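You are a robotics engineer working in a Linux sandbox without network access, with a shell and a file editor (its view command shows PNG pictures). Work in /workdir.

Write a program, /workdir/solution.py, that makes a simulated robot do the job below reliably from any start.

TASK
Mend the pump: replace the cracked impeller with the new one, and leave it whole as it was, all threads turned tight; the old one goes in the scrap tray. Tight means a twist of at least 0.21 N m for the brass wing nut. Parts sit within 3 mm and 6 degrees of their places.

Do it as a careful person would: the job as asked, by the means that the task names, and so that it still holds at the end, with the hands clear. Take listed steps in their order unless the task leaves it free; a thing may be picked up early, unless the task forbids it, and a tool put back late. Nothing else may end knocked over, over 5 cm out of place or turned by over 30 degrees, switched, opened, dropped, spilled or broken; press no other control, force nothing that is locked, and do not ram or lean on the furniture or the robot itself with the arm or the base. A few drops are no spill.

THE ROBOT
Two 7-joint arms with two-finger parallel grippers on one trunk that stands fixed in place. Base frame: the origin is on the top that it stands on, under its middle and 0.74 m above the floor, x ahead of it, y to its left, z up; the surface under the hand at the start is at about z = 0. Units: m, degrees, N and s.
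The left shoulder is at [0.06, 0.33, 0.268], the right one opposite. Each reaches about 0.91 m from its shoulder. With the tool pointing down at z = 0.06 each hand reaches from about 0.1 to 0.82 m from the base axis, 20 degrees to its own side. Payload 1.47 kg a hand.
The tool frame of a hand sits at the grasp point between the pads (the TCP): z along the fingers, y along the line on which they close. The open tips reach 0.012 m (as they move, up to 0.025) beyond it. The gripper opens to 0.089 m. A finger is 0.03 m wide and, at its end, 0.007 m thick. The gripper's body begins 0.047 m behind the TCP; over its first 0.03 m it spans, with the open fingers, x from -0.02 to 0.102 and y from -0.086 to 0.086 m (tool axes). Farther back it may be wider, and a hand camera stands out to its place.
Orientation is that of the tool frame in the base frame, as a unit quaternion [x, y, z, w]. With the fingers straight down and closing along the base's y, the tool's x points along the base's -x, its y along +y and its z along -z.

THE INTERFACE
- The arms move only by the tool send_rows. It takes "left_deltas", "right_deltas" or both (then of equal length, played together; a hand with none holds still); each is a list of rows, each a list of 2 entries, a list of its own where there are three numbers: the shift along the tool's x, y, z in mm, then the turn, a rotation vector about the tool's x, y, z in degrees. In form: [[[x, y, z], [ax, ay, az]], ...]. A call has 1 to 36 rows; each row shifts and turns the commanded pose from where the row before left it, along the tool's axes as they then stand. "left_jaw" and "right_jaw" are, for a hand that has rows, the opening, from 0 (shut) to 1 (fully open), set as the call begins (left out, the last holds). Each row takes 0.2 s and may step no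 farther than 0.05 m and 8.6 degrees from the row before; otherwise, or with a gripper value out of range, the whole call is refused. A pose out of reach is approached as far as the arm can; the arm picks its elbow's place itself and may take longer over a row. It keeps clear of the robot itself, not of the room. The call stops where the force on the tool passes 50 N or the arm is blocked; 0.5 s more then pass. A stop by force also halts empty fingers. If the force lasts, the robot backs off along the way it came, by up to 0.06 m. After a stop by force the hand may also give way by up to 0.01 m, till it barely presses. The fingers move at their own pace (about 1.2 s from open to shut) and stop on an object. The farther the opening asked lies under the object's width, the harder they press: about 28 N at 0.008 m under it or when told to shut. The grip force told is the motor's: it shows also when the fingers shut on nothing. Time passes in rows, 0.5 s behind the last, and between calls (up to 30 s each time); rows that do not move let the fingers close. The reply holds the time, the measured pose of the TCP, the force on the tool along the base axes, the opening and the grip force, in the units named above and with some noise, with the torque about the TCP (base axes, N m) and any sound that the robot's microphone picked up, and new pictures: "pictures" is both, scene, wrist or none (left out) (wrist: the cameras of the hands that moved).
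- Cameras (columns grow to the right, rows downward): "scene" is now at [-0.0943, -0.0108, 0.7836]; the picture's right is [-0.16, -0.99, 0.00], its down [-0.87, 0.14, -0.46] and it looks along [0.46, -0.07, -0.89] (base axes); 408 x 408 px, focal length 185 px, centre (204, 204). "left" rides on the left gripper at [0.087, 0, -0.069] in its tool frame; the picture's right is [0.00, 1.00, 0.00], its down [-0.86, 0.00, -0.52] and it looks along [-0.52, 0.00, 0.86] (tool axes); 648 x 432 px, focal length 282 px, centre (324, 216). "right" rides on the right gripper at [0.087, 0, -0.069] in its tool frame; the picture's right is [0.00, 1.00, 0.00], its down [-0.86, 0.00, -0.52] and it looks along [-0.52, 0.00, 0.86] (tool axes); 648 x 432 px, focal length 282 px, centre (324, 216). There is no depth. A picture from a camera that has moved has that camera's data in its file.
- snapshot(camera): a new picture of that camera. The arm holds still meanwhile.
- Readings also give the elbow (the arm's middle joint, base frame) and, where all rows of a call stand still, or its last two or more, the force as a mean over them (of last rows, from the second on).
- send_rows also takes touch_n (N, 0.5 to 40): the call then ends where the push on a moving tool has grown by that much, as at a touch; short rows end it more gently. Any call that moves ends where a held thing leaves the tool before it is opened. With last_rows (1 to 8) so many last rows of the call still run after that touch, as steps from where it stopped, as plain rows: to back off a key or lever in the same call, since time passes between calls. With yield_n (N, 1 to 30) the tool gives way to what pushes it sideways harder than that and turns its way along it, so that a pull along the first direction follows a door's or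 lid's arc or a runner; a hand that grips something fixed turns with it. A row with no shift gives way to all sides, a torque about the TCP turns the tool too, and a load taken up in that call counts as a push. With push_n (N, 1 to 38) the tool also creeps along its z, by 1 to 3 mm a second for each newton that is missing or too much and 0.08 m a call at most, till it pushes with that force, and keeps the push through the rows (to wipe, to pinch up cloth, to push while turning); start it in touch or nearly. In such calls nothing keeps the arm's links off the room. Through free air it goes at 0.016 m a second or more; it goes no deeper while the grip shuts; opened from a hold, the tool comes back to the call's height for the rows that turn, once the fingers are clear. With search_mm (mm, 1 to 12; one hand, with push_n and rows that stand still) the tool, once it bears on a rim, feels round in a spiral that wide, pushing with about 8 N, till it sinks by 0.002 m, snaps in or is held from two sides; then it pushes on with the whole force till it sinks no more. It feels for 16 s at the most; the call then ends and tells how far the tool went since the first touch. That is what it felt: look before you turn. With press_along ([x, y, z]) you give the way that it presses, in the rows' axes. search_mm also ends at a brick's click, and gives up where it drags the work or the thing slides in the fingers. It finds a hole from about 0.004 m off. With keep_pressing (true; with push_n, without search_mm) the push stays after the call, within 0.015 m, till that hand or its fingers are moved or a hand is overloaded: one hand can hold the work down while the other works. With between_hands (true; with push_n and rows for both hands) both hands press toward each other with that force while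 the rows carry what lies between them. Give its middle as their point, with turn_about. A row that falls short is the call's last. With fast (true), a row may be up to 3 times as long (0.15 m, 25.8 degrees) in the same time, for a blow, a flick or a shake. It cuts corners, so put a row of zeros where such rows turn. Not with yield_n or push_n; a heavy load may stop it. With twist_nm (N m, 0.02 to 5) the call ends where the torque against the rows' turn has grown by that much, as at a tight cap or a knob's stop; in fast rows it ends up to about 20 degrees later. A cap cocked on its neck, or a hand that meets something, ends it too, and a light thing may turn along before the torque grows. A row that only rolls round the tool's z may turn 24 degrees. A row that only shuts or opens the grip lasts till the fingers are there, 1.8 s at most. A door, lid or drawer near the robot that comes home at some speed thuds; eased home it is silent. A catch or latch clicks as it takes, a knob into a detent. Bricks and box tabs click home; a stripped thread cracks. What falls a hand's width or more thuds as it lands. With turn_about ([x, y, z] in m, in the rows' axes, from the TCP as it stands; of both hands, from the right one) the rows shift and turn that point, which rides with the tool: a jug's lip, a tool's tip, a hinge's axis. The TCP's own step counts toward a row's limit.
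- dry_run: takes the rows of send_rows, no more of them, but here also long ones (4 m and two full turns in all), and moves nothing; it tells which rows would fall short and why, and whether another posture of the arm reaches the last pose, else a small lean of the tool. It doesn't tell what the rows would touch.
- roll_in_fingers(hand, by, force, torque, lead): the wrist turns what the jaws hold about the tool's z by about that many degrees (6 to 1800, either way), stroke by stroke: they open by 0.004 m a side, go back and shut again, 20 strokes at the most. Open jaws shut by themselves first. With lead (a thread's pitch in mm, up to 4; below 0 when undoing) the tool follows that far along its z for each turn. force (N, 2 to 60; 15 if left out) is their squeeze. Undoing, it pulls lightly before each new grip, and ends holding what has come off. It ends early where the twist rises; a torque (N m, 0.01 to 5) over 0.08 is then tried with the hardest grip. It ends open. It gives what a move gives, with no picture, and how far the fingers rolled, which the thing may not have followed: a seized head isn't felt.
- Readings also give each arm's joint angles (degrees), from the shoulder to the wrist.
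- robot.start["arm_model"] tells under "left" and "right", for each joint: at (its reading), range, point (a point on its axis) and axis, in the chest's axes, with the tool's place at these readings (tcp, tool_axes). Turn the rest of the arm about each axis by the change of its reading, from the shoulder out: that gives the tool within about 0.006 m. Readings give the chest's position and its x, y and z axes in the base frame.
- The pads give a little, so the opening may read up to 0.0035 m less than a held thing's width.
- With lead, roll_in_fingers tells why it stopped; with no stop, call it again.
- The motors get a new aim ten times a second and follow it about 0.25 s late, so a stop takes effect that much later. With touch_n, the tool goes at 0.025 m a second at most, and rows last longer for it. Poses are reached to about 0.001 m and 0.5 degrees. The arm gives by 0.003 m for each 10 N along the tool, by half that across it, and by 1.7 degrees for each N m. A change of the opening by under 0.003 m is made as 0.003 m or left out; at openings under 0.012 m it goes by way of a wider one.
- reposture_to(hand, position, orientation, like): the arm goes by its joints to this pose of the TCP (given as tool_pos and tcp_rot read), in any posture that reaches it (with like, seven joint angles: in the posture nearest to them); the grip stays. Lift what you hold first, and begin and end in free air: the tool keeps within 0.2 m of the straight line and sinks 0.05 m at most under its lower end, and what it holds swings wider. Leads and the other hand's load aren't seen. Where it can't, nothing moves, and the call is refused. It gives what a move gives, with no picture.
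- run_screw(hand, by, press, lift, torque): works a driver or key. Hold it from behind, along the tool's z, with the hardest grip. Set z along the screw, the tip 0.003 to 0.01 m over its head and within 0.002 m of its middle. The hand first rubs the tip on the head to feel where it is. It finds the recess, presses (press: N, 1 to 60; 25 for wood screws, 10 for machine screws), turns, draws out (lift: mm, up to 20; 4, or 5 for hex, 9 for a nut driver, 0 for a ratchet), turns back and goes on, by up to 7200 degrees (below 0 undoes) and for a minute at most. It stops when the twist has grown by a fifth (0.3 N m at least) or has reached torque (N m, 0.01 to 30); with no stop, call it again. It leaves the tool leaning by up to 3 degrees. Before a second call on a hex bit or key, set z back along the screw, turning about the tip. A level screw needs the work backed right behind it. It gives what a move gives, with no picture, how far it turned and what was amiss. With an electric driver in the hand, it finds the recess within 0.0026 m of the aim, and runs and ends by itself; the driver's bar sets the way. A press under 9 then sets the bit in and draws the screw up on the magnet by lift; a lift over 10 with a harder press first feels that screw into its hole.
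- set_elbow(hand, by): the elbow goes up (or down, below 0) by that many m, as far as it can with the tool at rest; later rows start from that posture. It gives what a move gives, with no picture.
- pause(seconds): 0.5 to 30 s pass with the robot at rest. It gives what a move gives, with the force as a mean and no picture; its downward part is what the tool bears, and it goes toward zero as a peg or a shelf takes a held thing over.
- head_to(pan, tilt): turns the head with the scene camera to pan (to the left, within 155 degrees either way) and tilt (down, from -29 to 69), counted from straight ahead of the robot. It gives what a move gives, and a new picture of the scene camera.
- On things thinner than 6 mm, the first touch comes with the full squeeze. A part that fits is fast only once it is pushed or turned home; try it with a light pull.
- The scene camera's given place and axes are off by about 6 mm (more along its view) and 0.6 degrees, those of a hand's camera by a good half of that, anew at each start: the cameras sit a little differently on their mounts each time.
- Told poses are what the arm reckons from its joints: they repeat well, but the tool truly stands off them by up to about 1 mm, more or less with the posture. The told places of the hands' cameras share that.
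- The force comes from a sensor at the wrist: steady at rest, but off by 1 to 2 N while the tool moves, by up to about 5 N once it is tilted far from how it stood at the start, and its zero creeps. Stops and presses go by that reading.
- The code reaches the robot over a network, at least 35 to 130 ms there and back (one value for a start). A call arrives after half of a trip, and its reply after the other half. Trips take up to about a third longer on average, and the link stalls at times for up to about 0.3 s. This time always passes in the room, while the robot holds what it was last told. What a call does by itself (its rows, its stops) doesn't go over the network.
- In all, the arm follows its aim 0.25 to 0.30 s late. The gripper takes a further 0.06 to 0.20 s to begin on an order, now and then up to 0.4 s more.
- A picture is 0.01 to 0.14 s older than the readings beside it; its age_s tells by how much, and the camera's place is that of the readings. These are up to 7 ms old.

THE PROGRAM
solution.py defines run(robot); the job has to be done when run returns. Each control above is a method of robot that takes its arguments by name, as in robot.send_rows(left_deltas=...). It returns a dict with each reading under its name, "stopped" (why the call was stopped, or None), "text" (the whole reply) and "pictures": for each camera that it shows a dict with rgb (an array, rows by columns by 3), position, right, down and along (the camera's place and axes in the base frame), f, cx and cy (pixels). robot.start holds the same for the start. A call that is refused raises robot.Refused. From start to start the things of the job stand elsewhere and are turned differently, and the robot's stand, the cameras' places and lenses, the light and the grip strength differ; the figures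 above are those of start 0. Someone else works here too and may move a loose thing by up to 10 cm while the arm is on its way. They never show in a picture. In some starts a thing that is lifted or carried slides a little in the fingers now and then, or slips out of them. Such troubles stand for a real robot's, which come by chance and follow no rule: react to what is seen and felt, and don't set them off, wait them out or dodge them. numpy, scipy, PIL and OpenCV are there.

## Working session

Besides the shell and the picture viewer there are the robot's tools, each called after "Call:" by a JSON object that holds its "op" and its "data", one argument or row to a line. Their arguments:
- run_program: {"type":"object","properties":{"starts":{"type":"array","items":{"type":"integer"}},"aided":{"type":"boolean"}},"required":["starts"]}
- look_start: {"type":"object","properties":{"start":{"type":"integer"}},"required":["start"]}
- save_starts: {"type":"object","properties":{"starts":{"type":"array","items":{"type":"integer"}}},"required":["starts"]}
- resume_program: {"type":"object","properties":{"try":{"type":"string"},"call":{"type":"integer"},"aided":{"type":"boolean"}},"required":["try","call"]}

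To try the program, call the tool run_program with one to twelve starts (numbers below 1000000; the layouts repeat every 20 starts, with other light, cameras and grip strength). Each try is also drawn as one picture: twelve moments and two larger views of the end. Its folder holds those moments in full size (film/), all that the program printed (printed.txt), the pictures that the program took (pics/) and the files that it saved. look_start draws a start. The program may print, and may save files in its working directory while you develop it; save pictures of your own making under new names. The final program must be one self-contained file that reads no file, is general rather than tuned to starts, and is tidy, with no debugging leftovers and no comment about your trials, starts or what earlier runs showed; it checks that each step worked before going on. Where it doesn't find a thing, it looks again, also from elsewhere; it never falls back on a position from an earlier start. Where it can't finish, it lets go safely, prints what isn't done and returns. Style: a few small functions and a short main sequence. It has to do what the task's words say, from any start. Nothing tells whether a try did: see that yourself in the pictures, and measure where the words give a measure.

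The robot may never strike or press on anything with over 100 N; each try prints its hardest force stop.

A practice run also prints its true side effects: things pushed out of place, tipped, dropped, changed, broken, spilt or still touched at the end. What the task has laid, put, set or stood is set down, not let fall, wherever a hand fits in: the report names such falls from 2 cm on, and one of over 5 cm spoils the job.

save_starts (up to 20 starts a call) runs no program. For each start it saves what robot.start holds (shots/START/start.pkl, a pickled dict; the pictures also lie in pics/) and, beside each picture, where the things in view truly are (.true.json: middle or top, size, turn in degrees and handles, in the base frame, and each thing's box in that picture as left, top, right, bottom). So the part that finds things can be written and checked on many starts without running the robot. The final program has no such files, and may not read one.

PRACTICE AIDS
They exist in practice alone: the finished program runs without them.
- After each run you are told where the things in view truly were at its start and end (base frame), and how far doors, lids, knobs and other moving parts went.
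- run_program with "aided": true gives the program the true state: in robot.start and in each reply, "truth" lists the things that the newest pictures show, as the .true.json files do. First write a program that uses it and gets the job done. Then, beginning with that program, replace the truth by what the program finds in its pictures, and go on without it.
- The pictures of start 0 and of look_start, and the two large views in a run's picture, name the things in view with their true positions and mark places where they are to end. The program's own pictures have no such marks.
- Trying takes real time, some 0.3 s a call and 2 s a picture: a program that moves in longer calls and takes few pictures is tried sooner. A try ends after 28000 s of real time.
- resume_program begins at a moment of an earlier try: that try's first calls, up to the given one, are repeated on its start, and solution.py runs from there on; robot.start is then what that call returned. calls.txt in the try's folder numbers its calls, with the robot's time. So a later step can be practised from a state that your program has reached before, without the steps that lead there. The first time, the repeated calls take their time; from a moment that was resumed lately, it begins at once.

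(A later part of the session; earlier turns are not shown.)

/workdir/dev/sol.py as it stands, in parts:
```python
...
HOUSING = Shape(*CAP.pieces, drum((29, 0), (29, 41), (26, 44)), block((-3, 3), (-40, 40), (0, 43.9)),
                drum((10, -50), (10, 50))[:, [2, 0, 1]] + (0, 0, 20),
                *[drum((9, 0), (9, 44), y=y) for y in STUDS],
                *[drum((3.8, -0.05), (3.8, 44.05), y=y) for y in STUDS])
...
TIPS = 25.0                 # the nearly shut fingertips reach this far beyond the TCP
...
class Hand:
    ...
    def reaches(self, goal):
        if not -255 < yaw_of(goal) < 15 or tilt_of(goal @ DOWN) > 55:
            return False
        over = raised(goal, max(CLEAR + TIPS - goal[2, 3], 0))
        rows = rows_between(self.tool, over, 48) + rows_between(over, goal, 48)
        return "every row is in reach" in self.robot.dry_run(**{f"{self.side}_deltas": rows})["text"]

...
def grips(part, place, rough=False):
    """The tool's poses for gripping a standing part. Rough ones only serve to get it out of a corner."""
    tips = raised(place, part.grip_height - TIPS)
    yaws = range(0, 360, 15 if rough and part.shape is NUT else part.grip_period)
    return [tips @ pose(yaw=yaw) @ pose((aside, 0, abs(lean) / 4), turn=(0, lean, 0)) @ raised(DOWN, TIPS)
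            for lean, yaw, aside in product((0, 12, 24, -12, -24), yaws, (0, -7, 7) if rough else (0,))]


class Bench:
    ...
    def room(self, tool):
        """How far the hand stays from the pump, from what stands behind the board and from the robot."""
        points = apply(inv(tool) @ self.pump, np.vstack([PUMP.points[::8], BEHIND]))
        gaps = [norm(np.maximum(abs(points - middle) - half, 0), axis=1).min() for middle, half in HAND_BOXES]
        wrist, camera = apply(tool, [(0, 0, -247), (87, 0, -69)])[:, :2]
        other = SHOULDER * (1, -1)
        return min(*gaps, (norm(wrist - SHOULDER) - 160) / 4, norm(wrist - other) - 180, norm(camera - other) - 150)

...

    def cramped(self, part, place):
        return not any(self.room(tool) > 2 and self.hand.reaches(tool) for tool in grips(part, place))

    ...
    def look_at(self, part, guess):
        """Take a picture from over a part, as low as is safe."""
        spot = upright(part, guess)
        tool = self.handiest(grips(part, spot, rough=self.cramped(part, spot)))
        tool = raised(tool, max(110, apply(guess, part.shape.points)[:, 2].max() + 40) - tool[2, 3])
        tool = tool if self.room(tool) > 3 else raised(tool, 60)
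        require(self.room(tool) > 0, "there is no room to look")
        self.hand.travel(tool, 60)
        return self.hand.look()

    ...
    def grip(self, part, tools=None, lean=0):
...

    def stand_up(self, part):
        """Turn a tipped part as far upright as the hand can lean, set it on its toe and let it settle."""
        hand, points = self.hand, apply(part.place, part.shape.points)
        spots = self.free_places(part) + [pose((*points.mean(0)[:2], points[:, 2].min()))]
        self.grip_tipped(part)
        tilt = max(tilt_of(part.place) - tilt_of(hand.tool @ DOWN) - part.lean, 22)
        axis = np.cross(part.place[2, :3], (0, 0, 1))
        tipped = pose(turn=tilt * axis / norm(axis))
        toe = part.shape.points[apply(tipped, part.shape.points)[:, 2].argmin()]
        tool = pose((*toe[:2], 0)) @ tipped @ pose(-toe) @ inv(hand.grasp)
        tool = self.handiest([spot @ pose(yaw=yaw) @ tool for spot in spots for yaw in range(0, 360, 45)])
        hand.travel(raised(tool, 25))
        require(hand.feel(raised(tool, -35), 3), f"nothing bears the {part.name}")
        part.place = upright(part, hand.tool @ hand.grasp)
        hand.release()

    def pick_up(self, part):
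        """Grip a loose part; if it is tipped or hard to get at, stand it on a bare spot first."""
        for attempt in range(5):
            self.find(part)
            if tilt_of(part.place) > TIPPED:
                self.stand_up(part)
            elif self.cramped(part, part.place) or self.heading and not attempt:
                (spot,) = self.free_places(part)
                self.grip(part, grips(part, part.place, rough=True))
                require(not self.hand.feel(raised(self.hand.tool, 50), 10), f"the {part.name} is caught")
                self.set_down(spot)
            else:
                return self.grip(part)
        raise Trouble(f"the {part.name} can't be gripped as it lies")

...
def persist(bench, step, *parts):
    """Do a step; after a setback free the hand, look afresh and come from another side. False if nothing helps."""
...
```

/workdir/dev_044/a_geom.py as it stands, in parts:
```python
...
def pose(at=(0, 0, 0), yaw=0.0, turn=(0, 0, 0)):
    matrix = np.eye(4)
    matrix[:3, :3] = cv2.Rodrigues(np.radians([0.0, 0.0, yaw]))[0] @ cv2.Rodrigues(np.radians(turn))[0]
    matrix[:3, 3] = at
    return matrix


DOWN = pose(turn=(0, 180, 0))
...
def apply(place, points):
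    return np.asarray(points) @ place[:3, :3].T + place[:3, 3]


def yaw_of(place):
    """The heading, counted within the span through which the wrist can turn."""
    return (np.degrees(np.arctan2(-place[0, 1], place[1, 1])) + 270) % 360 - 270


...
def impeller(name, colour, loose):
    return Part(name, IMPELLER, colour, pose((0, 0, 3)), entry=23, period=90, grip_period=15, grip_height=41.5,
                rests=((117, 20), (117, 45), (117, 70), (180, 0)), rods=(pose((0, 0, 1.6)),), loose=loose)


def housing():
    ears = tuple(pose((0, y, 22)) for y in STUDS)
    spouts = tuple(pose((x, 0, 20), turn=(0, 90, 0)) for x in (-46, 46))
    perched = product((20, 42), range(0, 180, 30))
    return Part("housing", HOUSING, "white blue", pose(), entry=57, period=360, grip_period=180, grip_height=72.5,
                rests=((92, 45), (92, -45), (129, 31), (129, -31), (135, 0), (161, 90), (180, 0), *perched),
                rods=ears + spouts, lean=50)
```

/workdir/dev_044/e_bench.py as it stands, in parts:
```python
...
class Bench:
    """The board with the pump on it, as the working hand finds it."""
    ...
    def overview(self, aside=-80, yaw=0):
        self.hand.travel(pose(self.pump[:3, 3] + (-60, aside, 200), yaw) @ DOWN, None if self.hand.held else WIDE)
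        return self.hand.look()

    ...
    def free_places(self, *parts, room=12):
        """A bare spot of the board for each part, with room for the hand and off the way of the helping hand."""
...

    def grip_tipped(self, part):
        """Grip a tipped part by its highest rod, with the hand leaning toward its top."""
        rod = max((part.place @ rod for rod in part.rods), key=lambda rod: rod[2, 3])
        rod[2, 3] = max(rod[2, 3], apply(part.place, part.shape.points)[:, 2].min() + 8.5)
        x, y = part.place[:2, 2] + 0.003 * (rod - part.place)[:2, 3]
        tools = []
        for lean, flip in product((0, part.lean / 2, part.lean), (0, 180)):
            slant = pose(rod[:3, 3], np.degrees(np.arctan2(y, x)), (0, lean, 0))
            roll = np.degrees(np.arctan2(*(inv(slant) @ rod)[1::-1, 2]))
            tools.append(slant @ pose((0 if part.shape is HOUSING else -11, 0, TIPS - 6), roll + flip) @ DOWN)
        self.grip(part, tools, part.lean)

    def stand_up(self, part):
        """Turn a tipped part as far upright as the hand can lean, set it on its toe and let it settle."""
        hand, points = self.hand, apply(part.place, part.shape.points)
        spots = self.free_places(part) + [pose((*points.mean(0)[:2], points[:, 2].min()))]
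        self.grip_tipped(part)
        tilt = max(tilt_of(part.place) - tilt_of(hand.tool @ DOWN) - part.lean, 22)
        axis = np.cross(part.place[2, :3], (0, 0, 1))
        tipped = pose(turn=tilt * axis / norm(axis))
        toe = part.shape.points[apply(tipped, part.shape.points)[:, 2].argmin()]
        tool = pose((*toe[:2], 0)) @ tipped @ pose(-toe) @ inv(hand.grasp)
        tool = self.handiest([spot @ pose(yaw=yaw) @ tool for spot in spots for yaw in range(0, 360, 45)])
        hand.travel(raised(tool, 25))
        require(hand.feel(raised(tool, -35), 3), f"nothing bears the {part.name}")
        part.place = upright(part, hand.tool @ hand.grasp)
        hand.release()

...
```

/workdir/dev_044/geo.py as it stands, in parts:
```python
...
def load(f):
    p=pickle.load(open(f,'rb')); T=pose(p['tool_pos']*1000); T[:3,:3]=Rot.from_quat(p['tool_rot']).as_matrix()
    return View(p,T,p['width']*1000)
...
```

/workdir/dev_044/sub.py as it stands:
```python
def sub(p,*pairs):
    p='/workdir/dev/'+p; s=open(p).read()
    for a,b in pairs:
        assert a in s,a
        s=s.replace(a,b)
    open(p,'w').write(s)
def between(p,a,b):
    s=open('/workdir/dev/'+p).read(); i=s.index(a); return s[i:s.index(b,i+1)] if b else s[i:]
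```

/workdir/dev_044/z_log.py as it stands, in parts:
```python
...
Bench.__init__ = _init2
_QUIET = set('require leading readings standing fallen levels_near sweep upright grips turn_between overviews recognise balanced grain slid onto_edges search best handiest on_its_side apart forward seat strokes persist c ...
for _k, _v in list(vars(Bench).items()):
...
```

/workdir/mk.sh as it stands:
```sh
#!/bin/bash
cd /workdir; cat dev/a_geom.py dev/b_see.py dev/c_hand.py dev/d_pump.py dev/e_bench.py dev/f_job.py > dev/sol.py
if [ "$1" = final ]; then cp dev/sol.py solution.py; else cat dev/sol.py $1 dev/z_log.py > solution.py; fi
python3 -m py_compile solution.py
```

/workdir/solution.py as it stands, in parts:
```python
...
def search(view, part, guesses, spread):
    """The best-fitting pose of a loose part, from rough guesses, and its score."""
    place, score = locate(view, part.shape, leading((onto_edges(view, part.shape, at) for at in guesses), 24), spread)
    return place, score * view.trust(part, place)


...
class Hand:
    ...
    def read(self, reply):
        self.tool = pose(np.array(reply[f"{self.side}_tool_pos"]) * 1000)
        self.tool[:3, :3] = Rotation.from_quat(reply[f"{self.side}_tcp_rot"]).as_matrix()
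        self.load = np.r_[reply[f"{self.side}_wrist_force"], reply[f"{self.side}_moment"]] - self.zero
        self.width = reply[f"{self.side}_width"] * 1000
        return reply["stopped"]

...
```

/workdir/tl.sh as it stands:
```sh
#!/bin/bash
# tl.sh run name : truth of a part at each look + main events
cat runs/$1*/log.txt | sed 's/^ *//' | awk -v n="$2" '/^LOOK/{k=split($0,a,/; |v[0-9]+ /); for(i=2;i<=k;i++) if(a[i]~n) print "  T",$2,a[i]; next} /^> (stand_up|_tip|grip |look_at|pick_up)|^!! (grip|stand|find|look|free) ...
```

View /workdir/a.png

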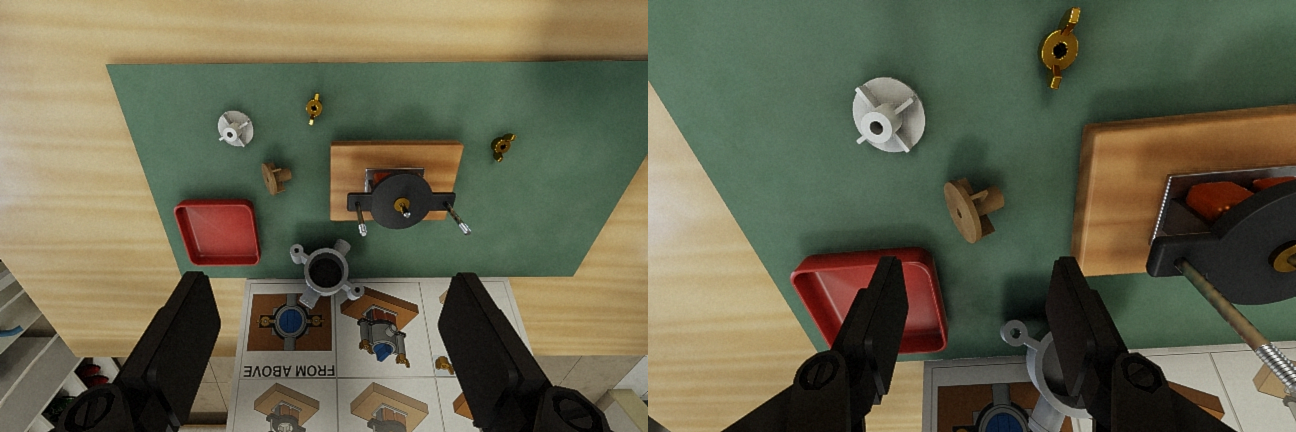

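```bash
cd /workdir && cat > e3.py <<'EOF'
import sys,pickle; sys.path.insert(0,'/workdir/dev')
from sub import *
sub('e_bench.py',
(between('e_bench.py','    def grip_tipped','        for lean, flip'),
'''    def grip_tipped(self, part):
        """Grip a tipped part by its highest rod, leaning toward its top; after a setback any pinch will do."""
        points = apply(part.place, part.shape.points)
        rod = max((part.place @ rod for rod in part.rods), key=lambda rod: rod[2, 3])
        rod[2, 3] = max(rod[2, 3], points[:, 2].min() + 8.5)
        x, y = part.place[:2, 2] + 0.003 * (rod - part.place)[:2, 3]
        tools = [under(points) @ pose((0, 0, TIPS + 2.5), self.heading) @ DOWN] if self.heading else []
'''),
('''        hand, points = self.hand, apply(part.place, part.shape.points)
        spots = self.free_places(part) + [pose((*points.mean(0)[:2], points[:, 2].min()))]
''','''        hand, spots = self.hand, self.free_places(part) + [under(apply(part.place, part.shape.points))]
'''))
sub('a_geom.py',('''def yaw_of(place):''','''def under(points):
    """The level pose that the points rest on, below their middle."""
    return pose((*points.mean(0)[:2], points[:, 2].min()))


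def yaw_of(place):'''))
d=pickle.load(open('runs/045_start10/v0524.pkl','rb'))
open('dev/x12.py','w').write('''
_MORE_QUIET=['under']
def run(robot):
    bench = Bench(robot); bench.pump, bench.hand.mount = np.array(%r), np.array(%r)
    old = impeller("cracked impeller", "brown", True); cover = housing(); cover.loose = True
    print(persist(bench, scrap_impeller, old))
    print(persist(bench, fit_impeller, impeller("new impeller", "white", True)))
    print(persist(bench, fit_housing, cover))
    bench.overview()
'''%(d['pump'].tolist(),d['mount'].tolist()))
EOF
python3 e3.py && sed -i "s/_QUIET = set('require /_QUIET = set('require under /" dev/z_log.py && ./mk.sh dev/x12.py && grep -n snapshot runs/045_start10/calls.txt | sed -n '/^5[12]/p'
```

```text
511:511 1632.7 s snapshot
514:514 1637.5 s snapshot
516:516 1638.8 s snapshot
521:521 1648.9 s snapshot
524:524 1653.7 s snapshot
```

Call:
{"op": "resume_program", "data": {
  "try": "045_start10",
  "call": 524,
  "aided": true
}}

```text
start 10: the program ran to its end; ended at 2572 s after 369 calls; force stops 0; side effects: none; picture: runs/046_start10/film.png
truly, at the start (base frame, m): new impeller middle [0.281, -0.054, 0.023], turned -61.0 degrees; pump housing middle [0.345, 0.13, 0.106], turned -90.0 degrees; brass wing nut middle [0.345, 0.177, 0.129], turned -90.0 degrees; brass wing nut middle [0.345, 0.083, 0.129], turned -90.0 degrees; scrap tray top [0.42, -0.095, 0.013], turned -90.0 degrees; scrap tray middle [0.42, -0.095, 0.02], turned -90.0 degrees; pump motor middle [0.345, 0.13, 0.071], turned -90.0 degrees; green work board middle [0.365, 0.13, 0.005], turned -90.0 degrees; drain pump leaflet middle [0.615, 0.13, 0.133], turned -90.0 degrees
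truly, at the end (base frame, m): new impeller middle [0.346, 0.13, 0.092], turned -90.0 degrees; pump housing middle [0.346, 0.129, 0.106], turned 90.0 degrees; brass wing nut middle [0.301, 0.254, 0.02], turned -15.0 degrees; brass wing nut middle [0.258, 0.036, 0.02], turned -14.0 degrees; cracked impeller middle [0.418, -0.096, 0.027], turned 0.0 degrees; scrap tray top [0.421, -0.096, 0.013], turned -90.0 degrees; pump motor middle [0.346, 0.13, 0.071], turned -90.0 degrees; green work board middle [0.365, 0.13, 0.005], turned -90.0 degrees; scrap tray middle [0.421, -0.096, 0.02], turned -90.0 degrees; drain pump leaflet middle [0.616, 0.13, 0.133], turned -90.0 degrees; yellow t-shirt middle [0.324, 0.664, 0.032], its own corners (two of the hem, then the upper outer ends) [[0.235, 0.656, 0.002], [0.309, 0.669, 0.001], [0.368, 0.566, 0.001], [0.265, 0.74, 0.001]], the middle of its top edge [0.411, 0.641, 0.002], 22% lying open
Setback: something is in the hand's way
Setback: something is in the hand's way
Setback: something is in the hand's way
Setback: something is in the hand's way
True
True
Setback: the housing is not to be seen
Setback: the housing is not to be seen
True
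```

```bash
cd /workdir && ./tl.sh 046_start10 cracked | head -48 | tail -24; python3 - <<'EOF'
import re,glob
for f in sorted(glob.glob('runs/04[456]*/log.txt')):
    m=[]
    for l in open(f):
        r=re.search(r'#(\d+) t\d+ (\S+) <.*?> F (\S+) (\S+) (\S+)',l)
        if r: m.append((round(sum(float(r[i])**2 for i in (3,4,5))**.5),r[2],r[1]))
    print(f[5:16],max(m),max(x for x in m if 'shift' not in x[1]))
EOF
./mk.sh final; python3 - <<'EOF'
import ast,collections,re
s=open('solution.py').read(); t=ast.parse(s)
used=collections.Counter(re.findall(r'[A-Za-z_]\w*',s))
names=set()
for n in ast.walk(t):
    if isinstance(n,(ast.FunctionDef,ast.ClassDef)): names.add(n.name)
    elif isinstance(n,ast.alias): names.add(n.asname or n.name)
    elif isinstance(n,ast.Name) and isinstance(n.ctx,ast.Store): names.add(n.id)
    elif isinstance(n,ast.arg): names.add(n.arg)
print('once:',[n for n in names if used[n]<2])
for n in ast.walk(t):
    if isinstance(n,ast.FunctionDef):
        loads={x.id for x in ast.walk(n) if isinstance(x,ast.Name) and isinstance(x.ctx,ast.Load)}
        st={x.id for x in ast.walk(n) if isinstance(x,ast.Name) and isinstance(x.ctx,ast.Store)}|{a.arg for a in n.args.args}
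        if st-loads-{'_','self'}: print(n.name,st-loads)
        if n.end_lineno-n.lineno>20: print('long',n.name,n.end_lineno-n.lineno+1)
print([i+1 for i,l in enumerate(s.split('\n')) if len(l)>120], 'open(' in s, 'truth' in s, s.count('print('))
EOF
```

```text
#81 feel <336.2 -3.6 69.5 y-83.8 t31.1> F 0.4 -0.4 1.1 w54.0 g0 STOP4 force
!! grip Trouble("something is in the hand's way")
!! grip_tipped Trouble("something is in the hand's way")
!! stand_up Trouble("something is in the hand's way")
> look_at #89 . cracked impeller <337.7 -21.6 28.8 y68.7 t120.5>
> pick_up #97 . cracked impeller
> look_at #97 . cracked impeller <338.1 -21.3 28.5 y69.1 t119.3>
> stand_up #102 . cracked impeller
> grip #105 . cracked impeller . 34
#109 feel <336.8 -3.0 69.4 y-84.1 t31.3> F 0.5 -0.6 1.3 w54.0 g0 STOP4 force
!! grip Trouble("something is in the hand's way")
!! grip_tipped Trouble("something is in the hand's way")
!! stand_up Trouble("something is in the hand's way")
> look_at #119 . cracked impeller <336.7 -21.7 28.7 y69.4 t119.6>
> pick_up #127 . cracked impeller
> look_at #129 . cracked impeller <336.8 -21.7 28.7 y68.7 t119.8>
> stand_up #134 . cracked impeller
> grip #137 . cracked impeller . 34
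#147 feel <322.8 -98.5 42.4 y-186.4 t34.5> F 1.1 -0.9 2.1 w28.1 g28 STOP12 force
  T v0152 cracked impeller [320, -113, 23] y-138 t0
> look_at #152 . cracked impeller <319.3 -113.9 9.0 y-48.4 t0.0>
> grip #158 . cracked impeller
  T v0167 cracked impeller [285, 48, 247] y45 t0
  T v0170 cracked impeller [418, -97, 62] y0 t0
044_start87 (31, 'Lshift', '288') (10, 'tighten', '468')
044_start88 (31, 'Lshift', '269') (8, 'unscrew', '36')
044_start89 (31, 'Lshift', '257') (8, 'unscrew', '81')
044_start90 (31, 'Lshift', '271') (8, 'unscrew', '75')
044_start91 (32, 'Lshift', '271') (8, 'unscrew', '51')
044_start92 (30, 'shift', '340') (8, 'unscrew', '86')
044_start93 (31, 'Lshift', '263') (8, 'unscrew', '95')
044_start94 (31, 'Lshift', '264') (9, 'unscrew', '80')
044_start95 (32, 'shift', '347') (9, 'unscrew', '30')
044_start96 (31, 'Lshift', '261') (9, 'unscrew', '26')
044_start97 (33, 'Lshift', '260') (10, 'tighten', '462')
044_start98 (31, 'Lshift', '271') (8, 'unscrew', '100')
045_start1/ (31, 'Lshift', '265') (9, 'unscrew', '26')
045_start10 (34, 'Lshift', '426') (7, 'unscrew', '86')
045_start2/ (32, 'Lshift', '262') (8, 'unscrew', '52')
045_start3/ (32, 'Lshift', '280') (9, 'unscrew', '78')
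045_start4/ (40, 'shift', '788') (8, 'unscrew', '90')
045_start6/ (33, 'Lshift', '255') (11, 'tighten', '640')
045_start7/ (31, 'Lshift', '276') (8, 'unscrew', '89')
045_start9/ (31, 'Lshift', '288') (8, 'unscrew', '77')
046_start10 (33, 'shift', '228') (6, 'feel', '80')
once: []
long calibrate 27
[] False False 3
```

```bash
cd /workdir && cat > e4.py <<'EOF'
import sys,pickle; sys.path.insert(0,'/workdir/dev')
from sub import *
sub('e_bench.py',
(between('e_bench.py','    def grip_tipped','    def stand_up'),
'''    def grip_tipped(self, part):
        """Grip a tipped part by its highest rod, leaning toward its top; a small one in a corner, by its ends."""
        ground = under(apply(part.place, part.shape.points))
        rod = max((part.place @ rod for rod in part.rods), key=lambda rod: rod[2, 3])
        rod[2, 3] = max(rod[2, 3], ground[2, 3] + 8.5)
        x, y = part.place[:2, 2] + 0.003 * (rod - part.place)[:2, 3]
        way, small, tools = np.degrees(np.arctan2(y, x)), part.shape is not HOUSING, []
        for lean, flip in product((0, part.lean / 2, part.lean), (0, 180)):
            slant = pose(rod[:3, 3], way, (0, lean, 0))
            roll = np.degrees(np.arctan2(*(inv(slant) @ rod)[1::-1, 2]))
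            tools.append(slant @ pose((-11 * small, 0, TIPS - 6), roll + flip) @ DOWN)
        if small and self.cramped(tools):
            tools += [ground @ pose((0, 0, TIPS + 2.5), way + side) @ DOWN for side in (-90, 90)]
        self.grip(part, tools, part.lean)

'''),
('''    def cramped(self, part, place):
        return not any(self.room(tool) > 2 and self.hand.reaches(tool) for tool in grips(part, place))''',
'''    def cramped(self, tools):
        return not any(self.room(tool) > 2 and self.hand.reaches(tool) for tool in tools)'''),
('self.cramped(part, spot)','self.cramped(grips(part, spot))'),
('self.cramped(part, part.place)','self.cramped(grips(part, part.place))'))
EOF
python3 e4.py && ./mk.sh dev/x12.py && grep -n cramped dev/sol.py
```

```text
735:    def cramped(self, tools):
771:        tool = self.handiest(grips(part, spot, rough=self.cramped(grips(part, spot))))
812:        if small and self.cramped(tools):
837:            elif self.cramped(grips(part, part.place)) or self.heading and not attempt:
```

Call:
{"op": "resume_program", "data": {
  "try": "045_start10",
  "call": 524,
  "aided": true
}}

```text
start 10: the program ran to its end; ended at 2271 s after 243 calls; force stops 0; side effects: none; picture: runs/047_start10/film.png
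truly, at the start (base frame, m): new impeller middle [0.281, -0.054, 0.023], turned -61.0 degrees; pump housing middle [0.345, 0.13, 0.106], turned -90.0 degrees; brass wing nut middle [0.345, 0.177, 0.129], turned -90.0 degrees; brass wing nut middle [0.345, 0.083, 0.129], turned -90.0 degrees; scrap tray top [0.42, -0.095, 0.013], turned -90.0 degrees; scrap tray middle [0.42, -0.095, 0.02], turned -90.0 degrees; pump motor middle [0.345, 0.13, 0.071], turned -90.0 degrees; green work board middle [0.365, 0.13, 0.005], turned -90.0 degrees; drain pump leaflet middle [0.615, 0.13, 0.133], turned -90.0 degrees
truly, at the end (base frame, m): new impeller middle [0.346, 0.129, 0.092], turned -90.0 degrees; pump housing middle [0.346, 0.129, 0.106], turned -90.0 degrees; brass wing nut middle [0.301, 0.254, 0.02], turned -15.0 degrees; brass wing nut middle [0.258, 0.036, 0.02], turned -14.0 degrees; cracked impeller middle [0.418, -0.095, 0.027], turned 180.0 degrees; scrap tray top [0.421, -0.096, 0.013], turned -90.0 degrees; pump motor middle [0.346, 0.129, 0.071], turned -90.0 degrees; green work board middle [0.365, 0.13, 0.005], turned -90.0 degrees; scrap tray middle [0.421, -0.096, 0.02], turned -90.0 degrees; drain pump leaflet middle [0.616, 0.13, 0.133], turned -90.0 degrees; yellow t-shirt middle [0.324, 0.664, 0.032], its own corners (two of the hem, then the upper outer ends) [[0.235, 0.656, 0.002], [0.309, 0.669, 0.001], [0.368, 0.566, 0.001], [0.265, 0.74, 0.001]], the middle of its top edge [0.411, 0.641, 0.002], 22% lying open
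True
True
Setback: the housing is not to be seen
True
```

```bash
cd /workdir && ./mk.sh final && rm -rf dev_final && cp -r dev dev_final && awk 'length>120' solution.py; grep -n "open(\|truth\|pickle\|_QUIET\|DROP" solution.py; wc -l solution.py; md5sum solution.py
```

```text
1094 solution.py
d1f9bd9c15484f106e031c9c36d8f825  solution.py
```

Call:
{"op": "run_program", "data": {
  "starts": [100,101,102,103,104,105,106,107,108,109]
}}

```text
start 100: the program ran to its end; ended at 970 s after 605 calls; force stops 0; side effects: none; picture: runs/048_start100/film.png
truly, at the start (base frame, m): new impeller middle [0.189, -0.133, 0.023], turned 38.0 degrees; pump housing middle [0.295, 0.08, 0.106], turned -90.0 degrees; brass wing nut middle [0.295, 0.127, 0.129], turned -90.0 degrees; brass wing nut middle [0.295, 0.033, 0.129], turned -90.0 degrees; scrap tray top [0.37, -0.145, 0.013], turned -90.0 degrees; drain pump leaflet middle [0.565, 0.08, 0.133], turned -90.0 degrees; pump motor middle [0.295, 0.08, 0.071], turned -90.0 degrees; green work board middle [0.315, 0.08, 0.005], turned -90.0 degrees; scrap tray middle [0.37, -0.145, 0.02], turned -90.0 degrees
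truly, at the end (base frame, m): pump housing middle [0.296, 0.082, 0.106], turned -91.0 degrees; brass wing nut middle [0.296, 0.129, 0.129], turned -23.0 degrees; brass wing nut middle [0.295, 0.035, 0.129], turned -33.0 degrees; cracked impeller middle [0.367, -0.143, 0.027], turned -83.0 degrees; scrap tray top [0.371, -0.144, 0.013], turned -90.0 degrees; pump motor middle [0.296, 0.082, 0.071], turned -90.0 degrees; green work board middle [0.316, 0.081, 0.005], turned -90.0 degrees; scrap tray middle [0.371, -0.144, 0.02], turned -90.0 degrees; yellow t-shirt middle [0.274, 0.614, 0.032], its own corners (two of the hem, then the upper outer ends) [[0.185, 0.606, 0.002], [0.259, 0.619, 0.001], [0.318, 0.516, 0.001], [0.215, 0.69, 0.001]], the middle of its top edge [0.361, 0.591, 0.002], 22% lying open; drain pump leaflet middle [0.565, 0.08, 0.133], turned -90.0 degrees
The pump is mended and the cracked impeller is in the scrap tray.

start 101: the program ran to its end; ended at 1025 s after 627 calls; force stops 0; side effects: none; picture: runs/048_start101/film.png
truly, at the start (base frame, m): new impeller middle [0.27, -0.192, 0.023], turned 105.0 degrees; pump housing middle [0.345, 0.08, 0.106], turned -90.0 degrees; brass wing nut middle [0.345, 0.127, 0.129], turned -90.0 degrees; brass wing nut middle [0.345, 0.033, 0.129], turned -90.0 degrees; scrap tray top [0.393, -0.114, 0.013], turned 171.0 degrees; pump motor middle [0.345, 0.08, 0.071], turned -90.0 degrees; green work board middle [0.365, 0.08, 0.005], turned -90.0 degrees; drain pump leaflet middle [0.627, 0.101, 0.133], turned -90.0 degrees; scrap tray middle [0.393, -0.114, 0.02], turned 171.0 degrees
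truly, at the end (base frame, m): new impeller middle [0.346, 0.081, 0.092], turned 90.0 degrees; pump housing middle [0.345, 0.082, 0.106], turned -90.0 degrees; brass wing nut middle [0.346, 0.128, 0.129], turned -24.0 degrees; brass wing nut middle [0.345, 0.034, 0.129], turned -25.0 degrees; cracked impeller middle [0.39, -0.114, 0.027], turned -100.0 degrees; scrap tray top [0.393, -0.114, 0.013], turned 171.0 degrees; pump motor middle [0.345, 0.081, 0.071], turned -90.0 degrees; green work board middle [0.365, 0.08, 0.005], turned -90.0 degrees; scrap tray middle [0.393, -0.114, 0.02], turned 171.0 degrees; yellow t-shirt middle [0.324, 0.614, 0.032], its own corners (two of the hem, then the upper outer ends) [[0.235, 0.606, 0.002], [0.309, 0.619, 0.001], [0.368, 0.516, 0.001], [0.265, 0.69, 0.001]], the middle of its top edge [0.411, 0.591, 0.002], 22% lying open; drain pump leaflet middle [0.627, 0.101, 0.133], turned -90.0 degrees
Setback: the housing has shifted in the fingers
The pump is mended and the cracked impeller is in the scrap tray.

start 102: the program ran to its end; ended at 1050 s after 669 calls; force stops 0; side effects: none; picture: runs/048_start102/film.png
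truly, at the start (base frame, m): new impeller middle [0.261, 0.09, 0.023], turned 4.0 degrees; pump housing middle [0.345, 0.03, 0.106], turned -90.0 degrees; brass wing nut middle [0.345, 0.077, 0.129], turned -90.0 degrees; brass wing nut middle [0.345, -0.017, 0.129], turned -90.0 degrees; scrap tray top [0.335, -0.256, 0.013], turned -167.0 degrees; scrap tray middle [0.335, -0.256, 0.02], turned -167.0 degrees; pump motor middle [0.345, 0.03, 0.071], turned -90.0 degrees; green work board middle [0.365, 0.03, 0.005], turned -90.0 degrees; drain pump leaflet middle [0.621, 0.023, 0.133], turned -91.0 degrees
truly, at the end (base frame, m): new impeller middle [0.346, 0.032, 0.092], turned 0.0 degrees; pump housing middle [0.347, 0.032, 0.106], turned -90.0 degrees; brass wing nut middle [0.347, 0.079, 0.129], turned -27.0 degrees; brass wing nut middle [0.346, -0.015, 0.129], turned -26.0 degrees; cracked impeller middle [0.334, -0.253, 0.027], turned -90.0 degrees; scrap tray top [0.336, -0.255, 0.013], turned -167.0 degrees; pump motor middle [0.346, 0.032, 0.071], turned -90.0 degrees; green work board middle [0.366, 0.031, 0.005], turned -90.0 degrees; scrap tray middle [0.336, -0.255, 0.02], turned -167.0 degrees; yellow t-shirt middle [0.324, 0.564, 0.032], its own corners (two of the hem, then the upper outer ends) [[0.235, 0.556, 0.002], [0.309, 0.569, 0.001], [0.368, 0.466, 0.001], [0.265, 0.64, 0.001]], the middle of its top edge [0.411, 0.541, 0.002], 22% lying open; drain pump leaflet middle [0.621, 0.023, 0.133], turned -91.0 degrees
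Setback: the fingers missed the new impeller
The pump is mended and the cracked impeller is in the scrap tray.

start 103: the program ran to its end; ended at 1029 s after 631 calls; force stops 0; side effects: none; picture: runs/048_start103/film.png
truly, at the start (base frame, m): new impeller middle [0.224, -0.148, 0.023], turned -56.0 degrees; pump housing middle [0.295, 0.08, 0.106], turned -90.0 degrees; brass wing nut middle [0.295, 0.127, 0.129], turned -90.0 degrees; brass wing nut middle [0.295, 0.033, 0.129], turned -90.0 degrees; scrap tray top [0.344, -0.117, 0.013], turned 112.0 degrees; drain pump leaflet middle [0.574, 0.088, 0.133], turned -90.0 degrees; pump motor middle [0.295, 0.08, 0.071], turned -90.0 degrees; green work board middle [0.315, 0.08, 0.005], turned -90.0 degrees; scrap tray middle [0.344, -0.117, 0.02], turned 112.0 degrees
truly, at the end (base frame, m): pump housing middle [0.297, 0.081, 0.106], turned -90.0 degrees; brass wing nut middle [0.297, 0.127, 0.129], turned -15.0 degrees; brass wing nut middle [0.297, 0.033, 0.129], turned -27.0 degrees; cracked impeller middle [0.344, -0.116, 0.027], turned -89.0 degrees; scrap tray top [0.345, -0.117, 0.013], turned 112.0 degrees; pump motor middle [0.297, 0.08, 0.071], turned -90.0 degrees; green work board middle [0.316, 0.08, 0.005], turned -90.0 degrees; scrap tray middle [0.345, -0.117, 0.02], turned 112.0 degrees; yellow t-shirt middle [0.274, 0.614, 0.032], its own corners (two of the hem, then the upper outer ends) [[0.185, 0.606, 0.002], [0.259, 0.619, 0.001], [0.318, 0.516, 0.001], [0.215, 0.69, 0.001]], the middle of its top edge [0.361, 0.591, 0.002], 22% lying open; drain pump leaflet middle [0.574, 0.088, 0.133], turned -90.0 degrees
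The pump is mended and the cracked impeller is in the scrap tray.

start 104: the program ran to its end; ended at 1483 s after 856 calls; force stops 1, the hardest at 50 N; side effects: none; picture: runs/048_start104/film.png
truly, at the start (base frame, m): new impeller middle [0.244, -0.108, 0.023], turned 168.0 degrees; pump housing middle [0.295, 0.13, 0.106], turned -90.0 degrees; brass wing nut middle [0.295, 0.177, 0.129], turned -90.0 degrees; brass wing nut middle [0.295, 0.083, 0.129], turned -90.0 degrees; scrap tray top [0.361, -0.045, 0.013], turned 122.0 degrees; drain pump leaflet middle [0.57, 0.183, 0.133], turned -90.0 degrees; scrap tray middle [0.361, -0.045, 0.02], turned 122.0 degrees; pump motor middle [0.295, 0.13, 0.071], turned -90.0 degrees; green work board middle [0.315, 0.13, 0.005], turned -90.0 degrees; yellow t-shirt middle [0.274, 0.664, 0.032], its own corners (two of the hem, then the upper outer ends) [[0.185, 0.656, 0.002], [0.259, 0.669, 0.001], [0.318, 0.566, 0.001], [0.215, 0.74, 0.001]], the middle of its top edge [0.361, 0.641, 0.002], 22% lying open
truly, at the end (base frame, m): pump housing middle [0.298, 0.129, 0.106], turned -92.0 degrees; brass wing nut middle [0.3, 0.176, 0.129], turned -24.0 degrees; brass wing nut middle [0.296, 0.082, 0.129], turned -28.0 degrees; cracked impeller middle [0.359, -0.042, 0.027], turned -90.0 degrees; scrap tray top [0.362, -0.045, 0.013], turned 122.0 degrees; pump motor middle [0.298, 0.129, 0.071], turned -92.0 degrees; green work board middle [0.316, 0.13, 0.005], turned -90.0 degrees; scrap tray middle [0.362, -0.045, 0.02], turned 122.0 degrees; yellow t-shirt middle [0.274, 0.664, 0.032], its own corners (two of the hem, then the upper outer ends) [[0.185, 0.656, 0.002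], [0.259, 0.669, 0.001], [0.318, 0.566, 0.001], [0.215, 0.74, 0.001]], the middle of its top edge [0.361, 0.641, 0.002], 22% lying open; drain pump leaflet middle [0.57, 0.183, 0.133], turned -90.0 degrees
Setback: the impeller sticks
Setback: the new impeller is not to be seen
Setback: the new impeller is not to be seen
The pump is mended and the cracked impeller is in the scrap tray.

start 105: the program ran to its end; ended at 1083 s after 663 calls; force stops 0; side effects: none; picture: runs/048_start105/film.png
truly, at the start (base frame, m): new impeller middle [0.197, -0.1, 0.023], turned -144.0 degrees; pump housing middle [0.295, 0.13, 0.106], turned -90.0 degrees; brass wing nut middle [0.295, 0.177, 0.129], turned -90.0 degrees; brass wing nut middle [0.295, 0.083, 0.129], turned -90.0 degrees; scrap tray top [0.327, -0.076, 0.013], turned 14.0 degrees; drain pump leaflet middle [0.565, 0.13, 0.133], turned -90.0 degrees; scrap tray middle [0.327, -0.076, 0.02], turned 14.0 degrees; pump motor middle [0.295, 0.13, 0.071], turned -90.0 degrees; green work board middle [0.315, 0.13, 0.005], turned -90.0 degrees
truly, at the end (base frame, m): pump housing middle [0.297, 0.132, 0.106], turned -90.0 degrees; brass wing nut middle [0.297, 0.179, 0.129], turned -27.0 degrees; brass wing nut middle [0.297, 0.085, 0.129], turned -23.0 degrees; cracked impeller middle [0.326, -0.072, 0.027], turned -89.0 degrees; scrap tray top [0.328, -0.076, 0.013], turned 14.0 degrees; pump motor middle [0.297, 0.132, 0.071], turned -90.0 degrees; green work board middle [0.316, 0.13, 0.005], turned -90.0 degrees; scrap tray middle [0.328, -0.076, 0.02], turned 14.0 degrees; drain pump leaflet middle [0.565, 0.13, 0.133], turned -90.0 degrees; yellow t-shirt middle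 [0.274, 0.664, 0.032], its own corners (two of the hem, then the upper outer ends) [[0.185, 0.656, 0.002], [0.259, 0.669, 0.001], [0.318, 0.566, 0.001], [0.215, 0.74, 0.001]], the middle of its top edge [0.361, 0.641, 0.002], 22% lying open
Setback: the fingers missed the wing nut
The pump is mended and the cracked impeller is in the scrap tray.

start 106: the program ran to its end; ended at 965 s after 603 calls; force stops 0; side effects: none; picture: runs/048_start106/film.png
truly, at the start (base frame, m): new impeller middle [0.184, -0.137, 0.023], turned -109.0 degrees; pump housing middle [0.295, 0.08, 0.106], turned -90.0 degrees; brass wing nut middle [0.295, 0.127, 0.129], turned -90.0 degrees; brass wing nut middle [0.295, 0.033, 0.129], turned -90.0 degrees; scrap tray top [0.361, -0.1, 0.013], turned 161.0 degrees; scrap tray middle [0.361, -0.1, 0.02], turned 161.0 degrees; pump motor middle [0.295, 0.08, 0.071], turned -90.0 degrees; drain pump leaflet middle [0.565, 0.08, 0.133], turned -90.0 degrees; green work board middle [0.315, 0.08, 0.005], turned -90.0 degrees
truly, at the end (base frame, m): pump housing middle [0.294, 0.08, 0.106], turned -90.0 degrees; brass wing nut middle [0.295, 0.127, 0.129], turned -27.0 degrees; brass wing nut middle [0.295, 0.033, 0.129], turned -27.0 degrees; cracked impeller middle [0.357, -0.1, 0.027], turned -90.0 degrees; scrap tray top [0.361, -0.1, 0.013], turned 161.0 degrees; pump motor middle [0.295, 0.08, 0.071], turned -90.0 degrees; green work board middle [0.315, 0.08, 0.005], turned -90.0 degrees; scrap tray middle [0.361, -0.1, 0.02], turned 161.0 degrees; yellow t-shirt middle [0.274, 0.614, 0.032], its own corners (two of the hem, then the upper outer ends) [[0.185, 0.606, 0.002], [0.259,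 0.619, 0.001], [0.318, 0.516, 0.001], [0.215, 0.69, 0.001]], the middle of its top edge [0.361, 0.591, 0.002], 22% lying open; drain pump leaflet middle [0.565, 0.08, 0.133], turned -90.0 degrees
The pump is mended and the cracked impeller is in the scrap tray.

start 107: the program ran to its end; ended at 983 s after 614 calls; force stops 0; side effects: none; picture: runs/048_start107/film.png
truly, at the start (base frame, m): new impeller middle [0.252, -0.267, 0.023], turned -102.0 degrees; pump housing middle [0.295, -0.02, 0.106], turned -90.0 degrees; brass wing nut middle [0.295, 0.027, 0.129], turned -90.0 degrees; brass wing nut middle [0.295, -0.067, 0.129], turned -90.0 degrees; scrap tray top [0.367, -0.173, 0.013], turned 160.0 degrees; pump motor middle [0.295, -0.02, 0.071], turned -90.0 degrees; green work board middle [0.315, -0.02, 0.005], turned -90.0 degrees; scrap tray middle [0.367, -0.173, 0.02], turned 160.0 degrees; drain pump leaflet middle [0.573, -0.004, 0.133], turned -91.0 degrees
truly, at the end (base frame, m): new impeller middle [0.296, -0.02, 0.092], turned 179.0 degrees; pump housing middle [0.296, -0.02, 0.106], turned -90.0 degrees; brass wing nut middle [0.296, 0.027, 0.129], turned -25.0 degrees; brass wing nut middle [0.296, -0.067, 0.129], turned -25.0 degrees; cracked impeller middle [0.363, -0.177, 0.027], turned -100.0 degrees; scrap tray top [0.368, -0.173, 0.013], turned 160.0 degrees; pump motor middle [0.296, -0.02, 0.071], turned -90.0 degrees; green work board middle [0.316, -0.02, 0.005], turned -90.0 degrees; scrap tray middle [0.368, -0.173, 0.02], turned 160.0 degrees; yellow t-shirt middle [0.274, 0.514, 0.032], its own corners (two of the hem, then the upper outer ends) [[0.185, 0.506, 0.002], [0.259,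 0.519, 0.001], [0.318, 0.416, 0.001], [0.215, 0.59, 0.001]], the middle of its top edge [0.361, 0.491, 0.002], 22% lying open; drain pump leaflet middle [0.573, -0.004, 0.133], turned -91.0 degrees
The pump is mended and the cracked impeller is in the scrap tray.

start 108: the program ran to its end; ended at 1004 s after 614 calls; force stops 0; side effects: none; picture: runs/048_start108/film.png
truly, at the start (base frame, m): new impeller middle [0.179, -0.023, 0.023], turned -26.0 degrees; pump housing middle [0.295, 0.18, 0.106], turned -90.0 degrees; brass wing nut middle [0.295, 0.227, 0.129], turned -90.0 degrees; brass wing nut middle [0.295, 0.133, 0.129], turned -90.0 degrees; scrap tray top [0.34, -0.043, 0.013], turned -106.0 degrees; scrap tray middle [0.34, -0.043, 0.02], turned -106.0 degrees; pump motor middle [0.295, 0.18, 0.071], turned -90.0 degrees; drain pump leaflet middle [0.571, 0.161, 0.133], turned -91.0 degrees; green work board middle [0.315, 0.18, 0.005], turned -90.0 degrees
truly, at the end (base frame, m): pump housing middle [0.294, 0.181, 0.106], turned -90.0 degrees; brass wing nut middle [0.295, 0.227, 0.129], turned -27.0 degrees; brass wing nut middle [0.295, 0.133, 0.129], turned -26.0 degrees; cracked impeller middle [0.338, -0.041, 0.027], turned -90.0 degrees; scrap tray top [0.34, -0.043, 0.013], turned -106.0 degrees; pump motor middle [0.295, 0.18, 0.071], turned -90.0 degrees; green work board middle [0.315, 0.18, 0.005], turned -90.0 degrees; scrap tray middle [0.34, -0.043, 0.02], turned -106.0 degrees; drain pump leaflet middle [0.571, 0.161, 0.133], turned -91.0 degrees; yellow t-shirt middle [0.274, 0.714, 0.032], its own corners (two of the hem, then the upper outer ends) [[0.185, 0.706, 0.002], [0.259, 0.719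, 0.001], [0.318, 0.616, 0.001], [0.215, 0.79, 0.001]], the middle of its top edge [0.361, 0.691, 0.002], 22% lying open
The pump is mended and the cracked impeller is in the scrap tray.

start 109: the program ran to its end; ended at 1049 s after 653 calls; force stops 0; side effects: none; picture: runs/048_start109/film.png
truly, at the start (base frame, m): new impeller middle [0.236, -0.061, 0.023], turned 70.0 degrees; pump housing middle [0.345, 0.13, 0.106], turned -90.0 degrees; brass wing nut middle [0.345, 0.177, 0.129], turned -90.0 degrees; brass wing nut middle [0.345, 0.083, 0.129], turned -90.0 degrees; scrap tray top [0.382, -0.043, 0.013], turned -127.0 degrees; pump motor middle [0.345, 0.13, 0.071], turned -90.0 degrees; scrap tray middle [0.382, -0.043, 0.02], turned -127.0 degrees; drain pump leaflet middle [0.615, 0.13, 0.133], turned -90.0 degrees; green work board middle [0.365, 0.13, 0.005], turned -90.0 degrees
truly, at the end (base frame, m): new impeller middle [0.345, 0.129, 0.092], turned 0.0 degrees; pump housing middle [0.345, 0.13, 0.106], turned -90.0 degrees; brass wing nut middle [0.345, 0.176, 0.129], turned -23.0 degrees; brass wing nut middle [0.345, 0.082, 0.129], turned -27.0 degrees; cracked impeller middle [0.379, -0.041, 0.027], turned -89.0 degrees; scrap tray top [0.382, -0.043, 0.013], turned -128.0 degrees; pump motor middle [0.345, 0.129, 0.071], turned -90.0 degrees; scrap tray middle [0.382, -0.043, 0.02], turned -128.0 degrees; green work board middle [0.365, 0.13, 0.005], turned -90.0 degrees; drain pump leaflet middle [0.615, 0.13, 0.133], turned -90.0 degrees; yellow t-shirt middle [0.324, 0.664, 0.032], its own corners (two of the hem, then the upper outer ends) [[0.235, 0.656, 0.002], [0.309, 0.669, 0.001],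 [0.368, 0.566, 0.001], [0.265, 0.74, 0.001]], the middle of its top edge [0.411, 0.641, 0.002], 22% lying open
Setback: the new impeller has shifted in the fingers
The pump is mended and the cracked impeller is in the scrap tray.
```

```bash
cd /workdir && ls runs/048_start104 runs/048_start104/pics | head -120 | tr '\n' ' '; echo; sed -n '245,330p' runs/048_start104/calls.txt | cut -c1-100 | tr '\n' ';'; cat runs/048_start104/printed.txt; ./mk.sh
```

```text
runs/048_start104: calls.txt film film.png pics printed.txt solution.py  runs/048_start104/pics: 000_left.json 000_left.png 000_right.json 000_right.png 000_scene.json 000_scene.png 007_right.json 007_right.png 010_right.json 010_right.png 012_right.json 012_right.png 014_right.json 014_right.png 017_right.json 017_right.png 019_right.json 019_right.png 021_right.json 021_right.png 024_right.json 024_right.png 026_right.json 026_right.png 137_right.json 137_right.png 145_right.json 145_right.png 148_right.json 148_right.png 150_right.json 150_right.png 255_right.json 255_right.png 263_right.json 263_right.png 266_right.json 266_right.png 268_right.json 268_right.png 279_right.json 279_right.png 288_right.json 288_right.png 292_right.json 292_right.png 327_right.json 327_right.png 330_right.json 330_right.png 371_right.json 371_right.png 374_right.json 374_right.png 382_right.json 382_right.png 385_right.json 385_right.png 387_right.json 387_right.png 392_right.json 392_right.png 396_right.json 396_right.png 403_right.json 403_right.png 406_right.json 406_right.png 411_right.json 411_right.png 415_right.json 415_right.png 418_right.json 418_right.png 424_right.json 424_right.png 428_right.json 428_right.png 434_right.json 434_right.png 437_right.json 437_right.png 443_right.json 443_right.png 447_right.json 447_right.png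 453_right.json 453_right.png 456_right.json 456_right.png 459_right.json 459_right.png 461_right.json 461_right.png 463_right.json 463_right.png 470_right.json 470_right.png 472_right.json 472_right.png 478_right.json 478_right.png 482_right.json 482_right.png 488_right.json 488_right.png 491_right.json 491_right.png 496_right.json 496_right.png 501_right.json 
245 439.2 s send_rows;246 439.4 s snapshot;247 441.3 s send_rows;248 443.4 s send_rows;249 444.9 s send_rows;250 445.0 s snapshot;251 448.3 s send_rows;252 450.0 s send_rows;253 453.3 s send_rows;254 454.5 s send_rows;255 456.2 s send_rows;256 457.5 s send_rows;257 458.8 s send_rows;258 460.1 s send_rows;259 461.4 s send_rows;260 462.7 s send_rows;261 462.8 s dry_run;262 463.9 s send_rows;263 465.8 s send_rows;264 467.9 s send_rows;265 469.4 s send_rows;266 470.7 s send_rows;267 472.0 s send_rows;268 473.7 s send_rows;269 475.0 s send_rows;270 477.1 s send_rows;271 478.4 s send_rows;272 480.1 s send_rows;273 483.0 s send_rows;274 484.1 s send_rows;275 485.4 s send_rows;276 486.7 s send_rows;277 489.2 s send_rows;278 490.3 s send_rows;279 493.6 s send_rows;280 494.7 s send_rows;281 496.1 s reposture_to;282 498.8 s send_rows;283 498.9 s snapshot;284 501.7 s send_rows;285 503.2 s send_rows;286 503.3 s snapshot;287 506.6 s send_rows;288 508.3 s send_rows;289 511.6 s send_rows;290 512.9 s send_rows;291 514.1 s send_rows;292 515.4 s send_rows;293 516.7 s send_rows;294 518.2 s send_rows;295 519.5 s send_rows;296 520.8 s send_rows;297 522.0 s send_rows;298 523.3 s send_rows;299 524.6 s send_rows;300 525.9 s send_rows;301 526.0 s dry_run;302 527.1 s send_rows;303 528.8 s send_rows;304 530.7 s send_rows;305 532.1 s send_rows;306 533.4 s send_rows;307 534.7 s send_rows;308 536.0 s send_rows;309 537.3 s send_rows;310 538.6 s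 send_rows;311 539.9 s send_rows;312 541.2 s send_rows;313 542.5 s send_rows;314 543.7 s send_rows;315 545.0 s send_rows;316 546.3 s send_rows;317 547.6 s send_rows;318 548.8 s send_rows;319 550.1 s send_rows;320 551.6 s send_rows;321 553.3 s send_rows;322 556.2 s send_rows;323 557.5 s send_rows;324 559.4 s send_rows;325 559.5 s snapshot;326 561.6 s send_rows;327 566.7 s send_rows;328 566.9 s snapshot;329 570.5 s send_rows;330 571.8 s send_rows;Setback: the impeller sticks
Setback: the new impeller is not to be seen
Setback: the new impeller is not to be seen
The pump is mended and the cracked impeller is in the scrap tray.
```

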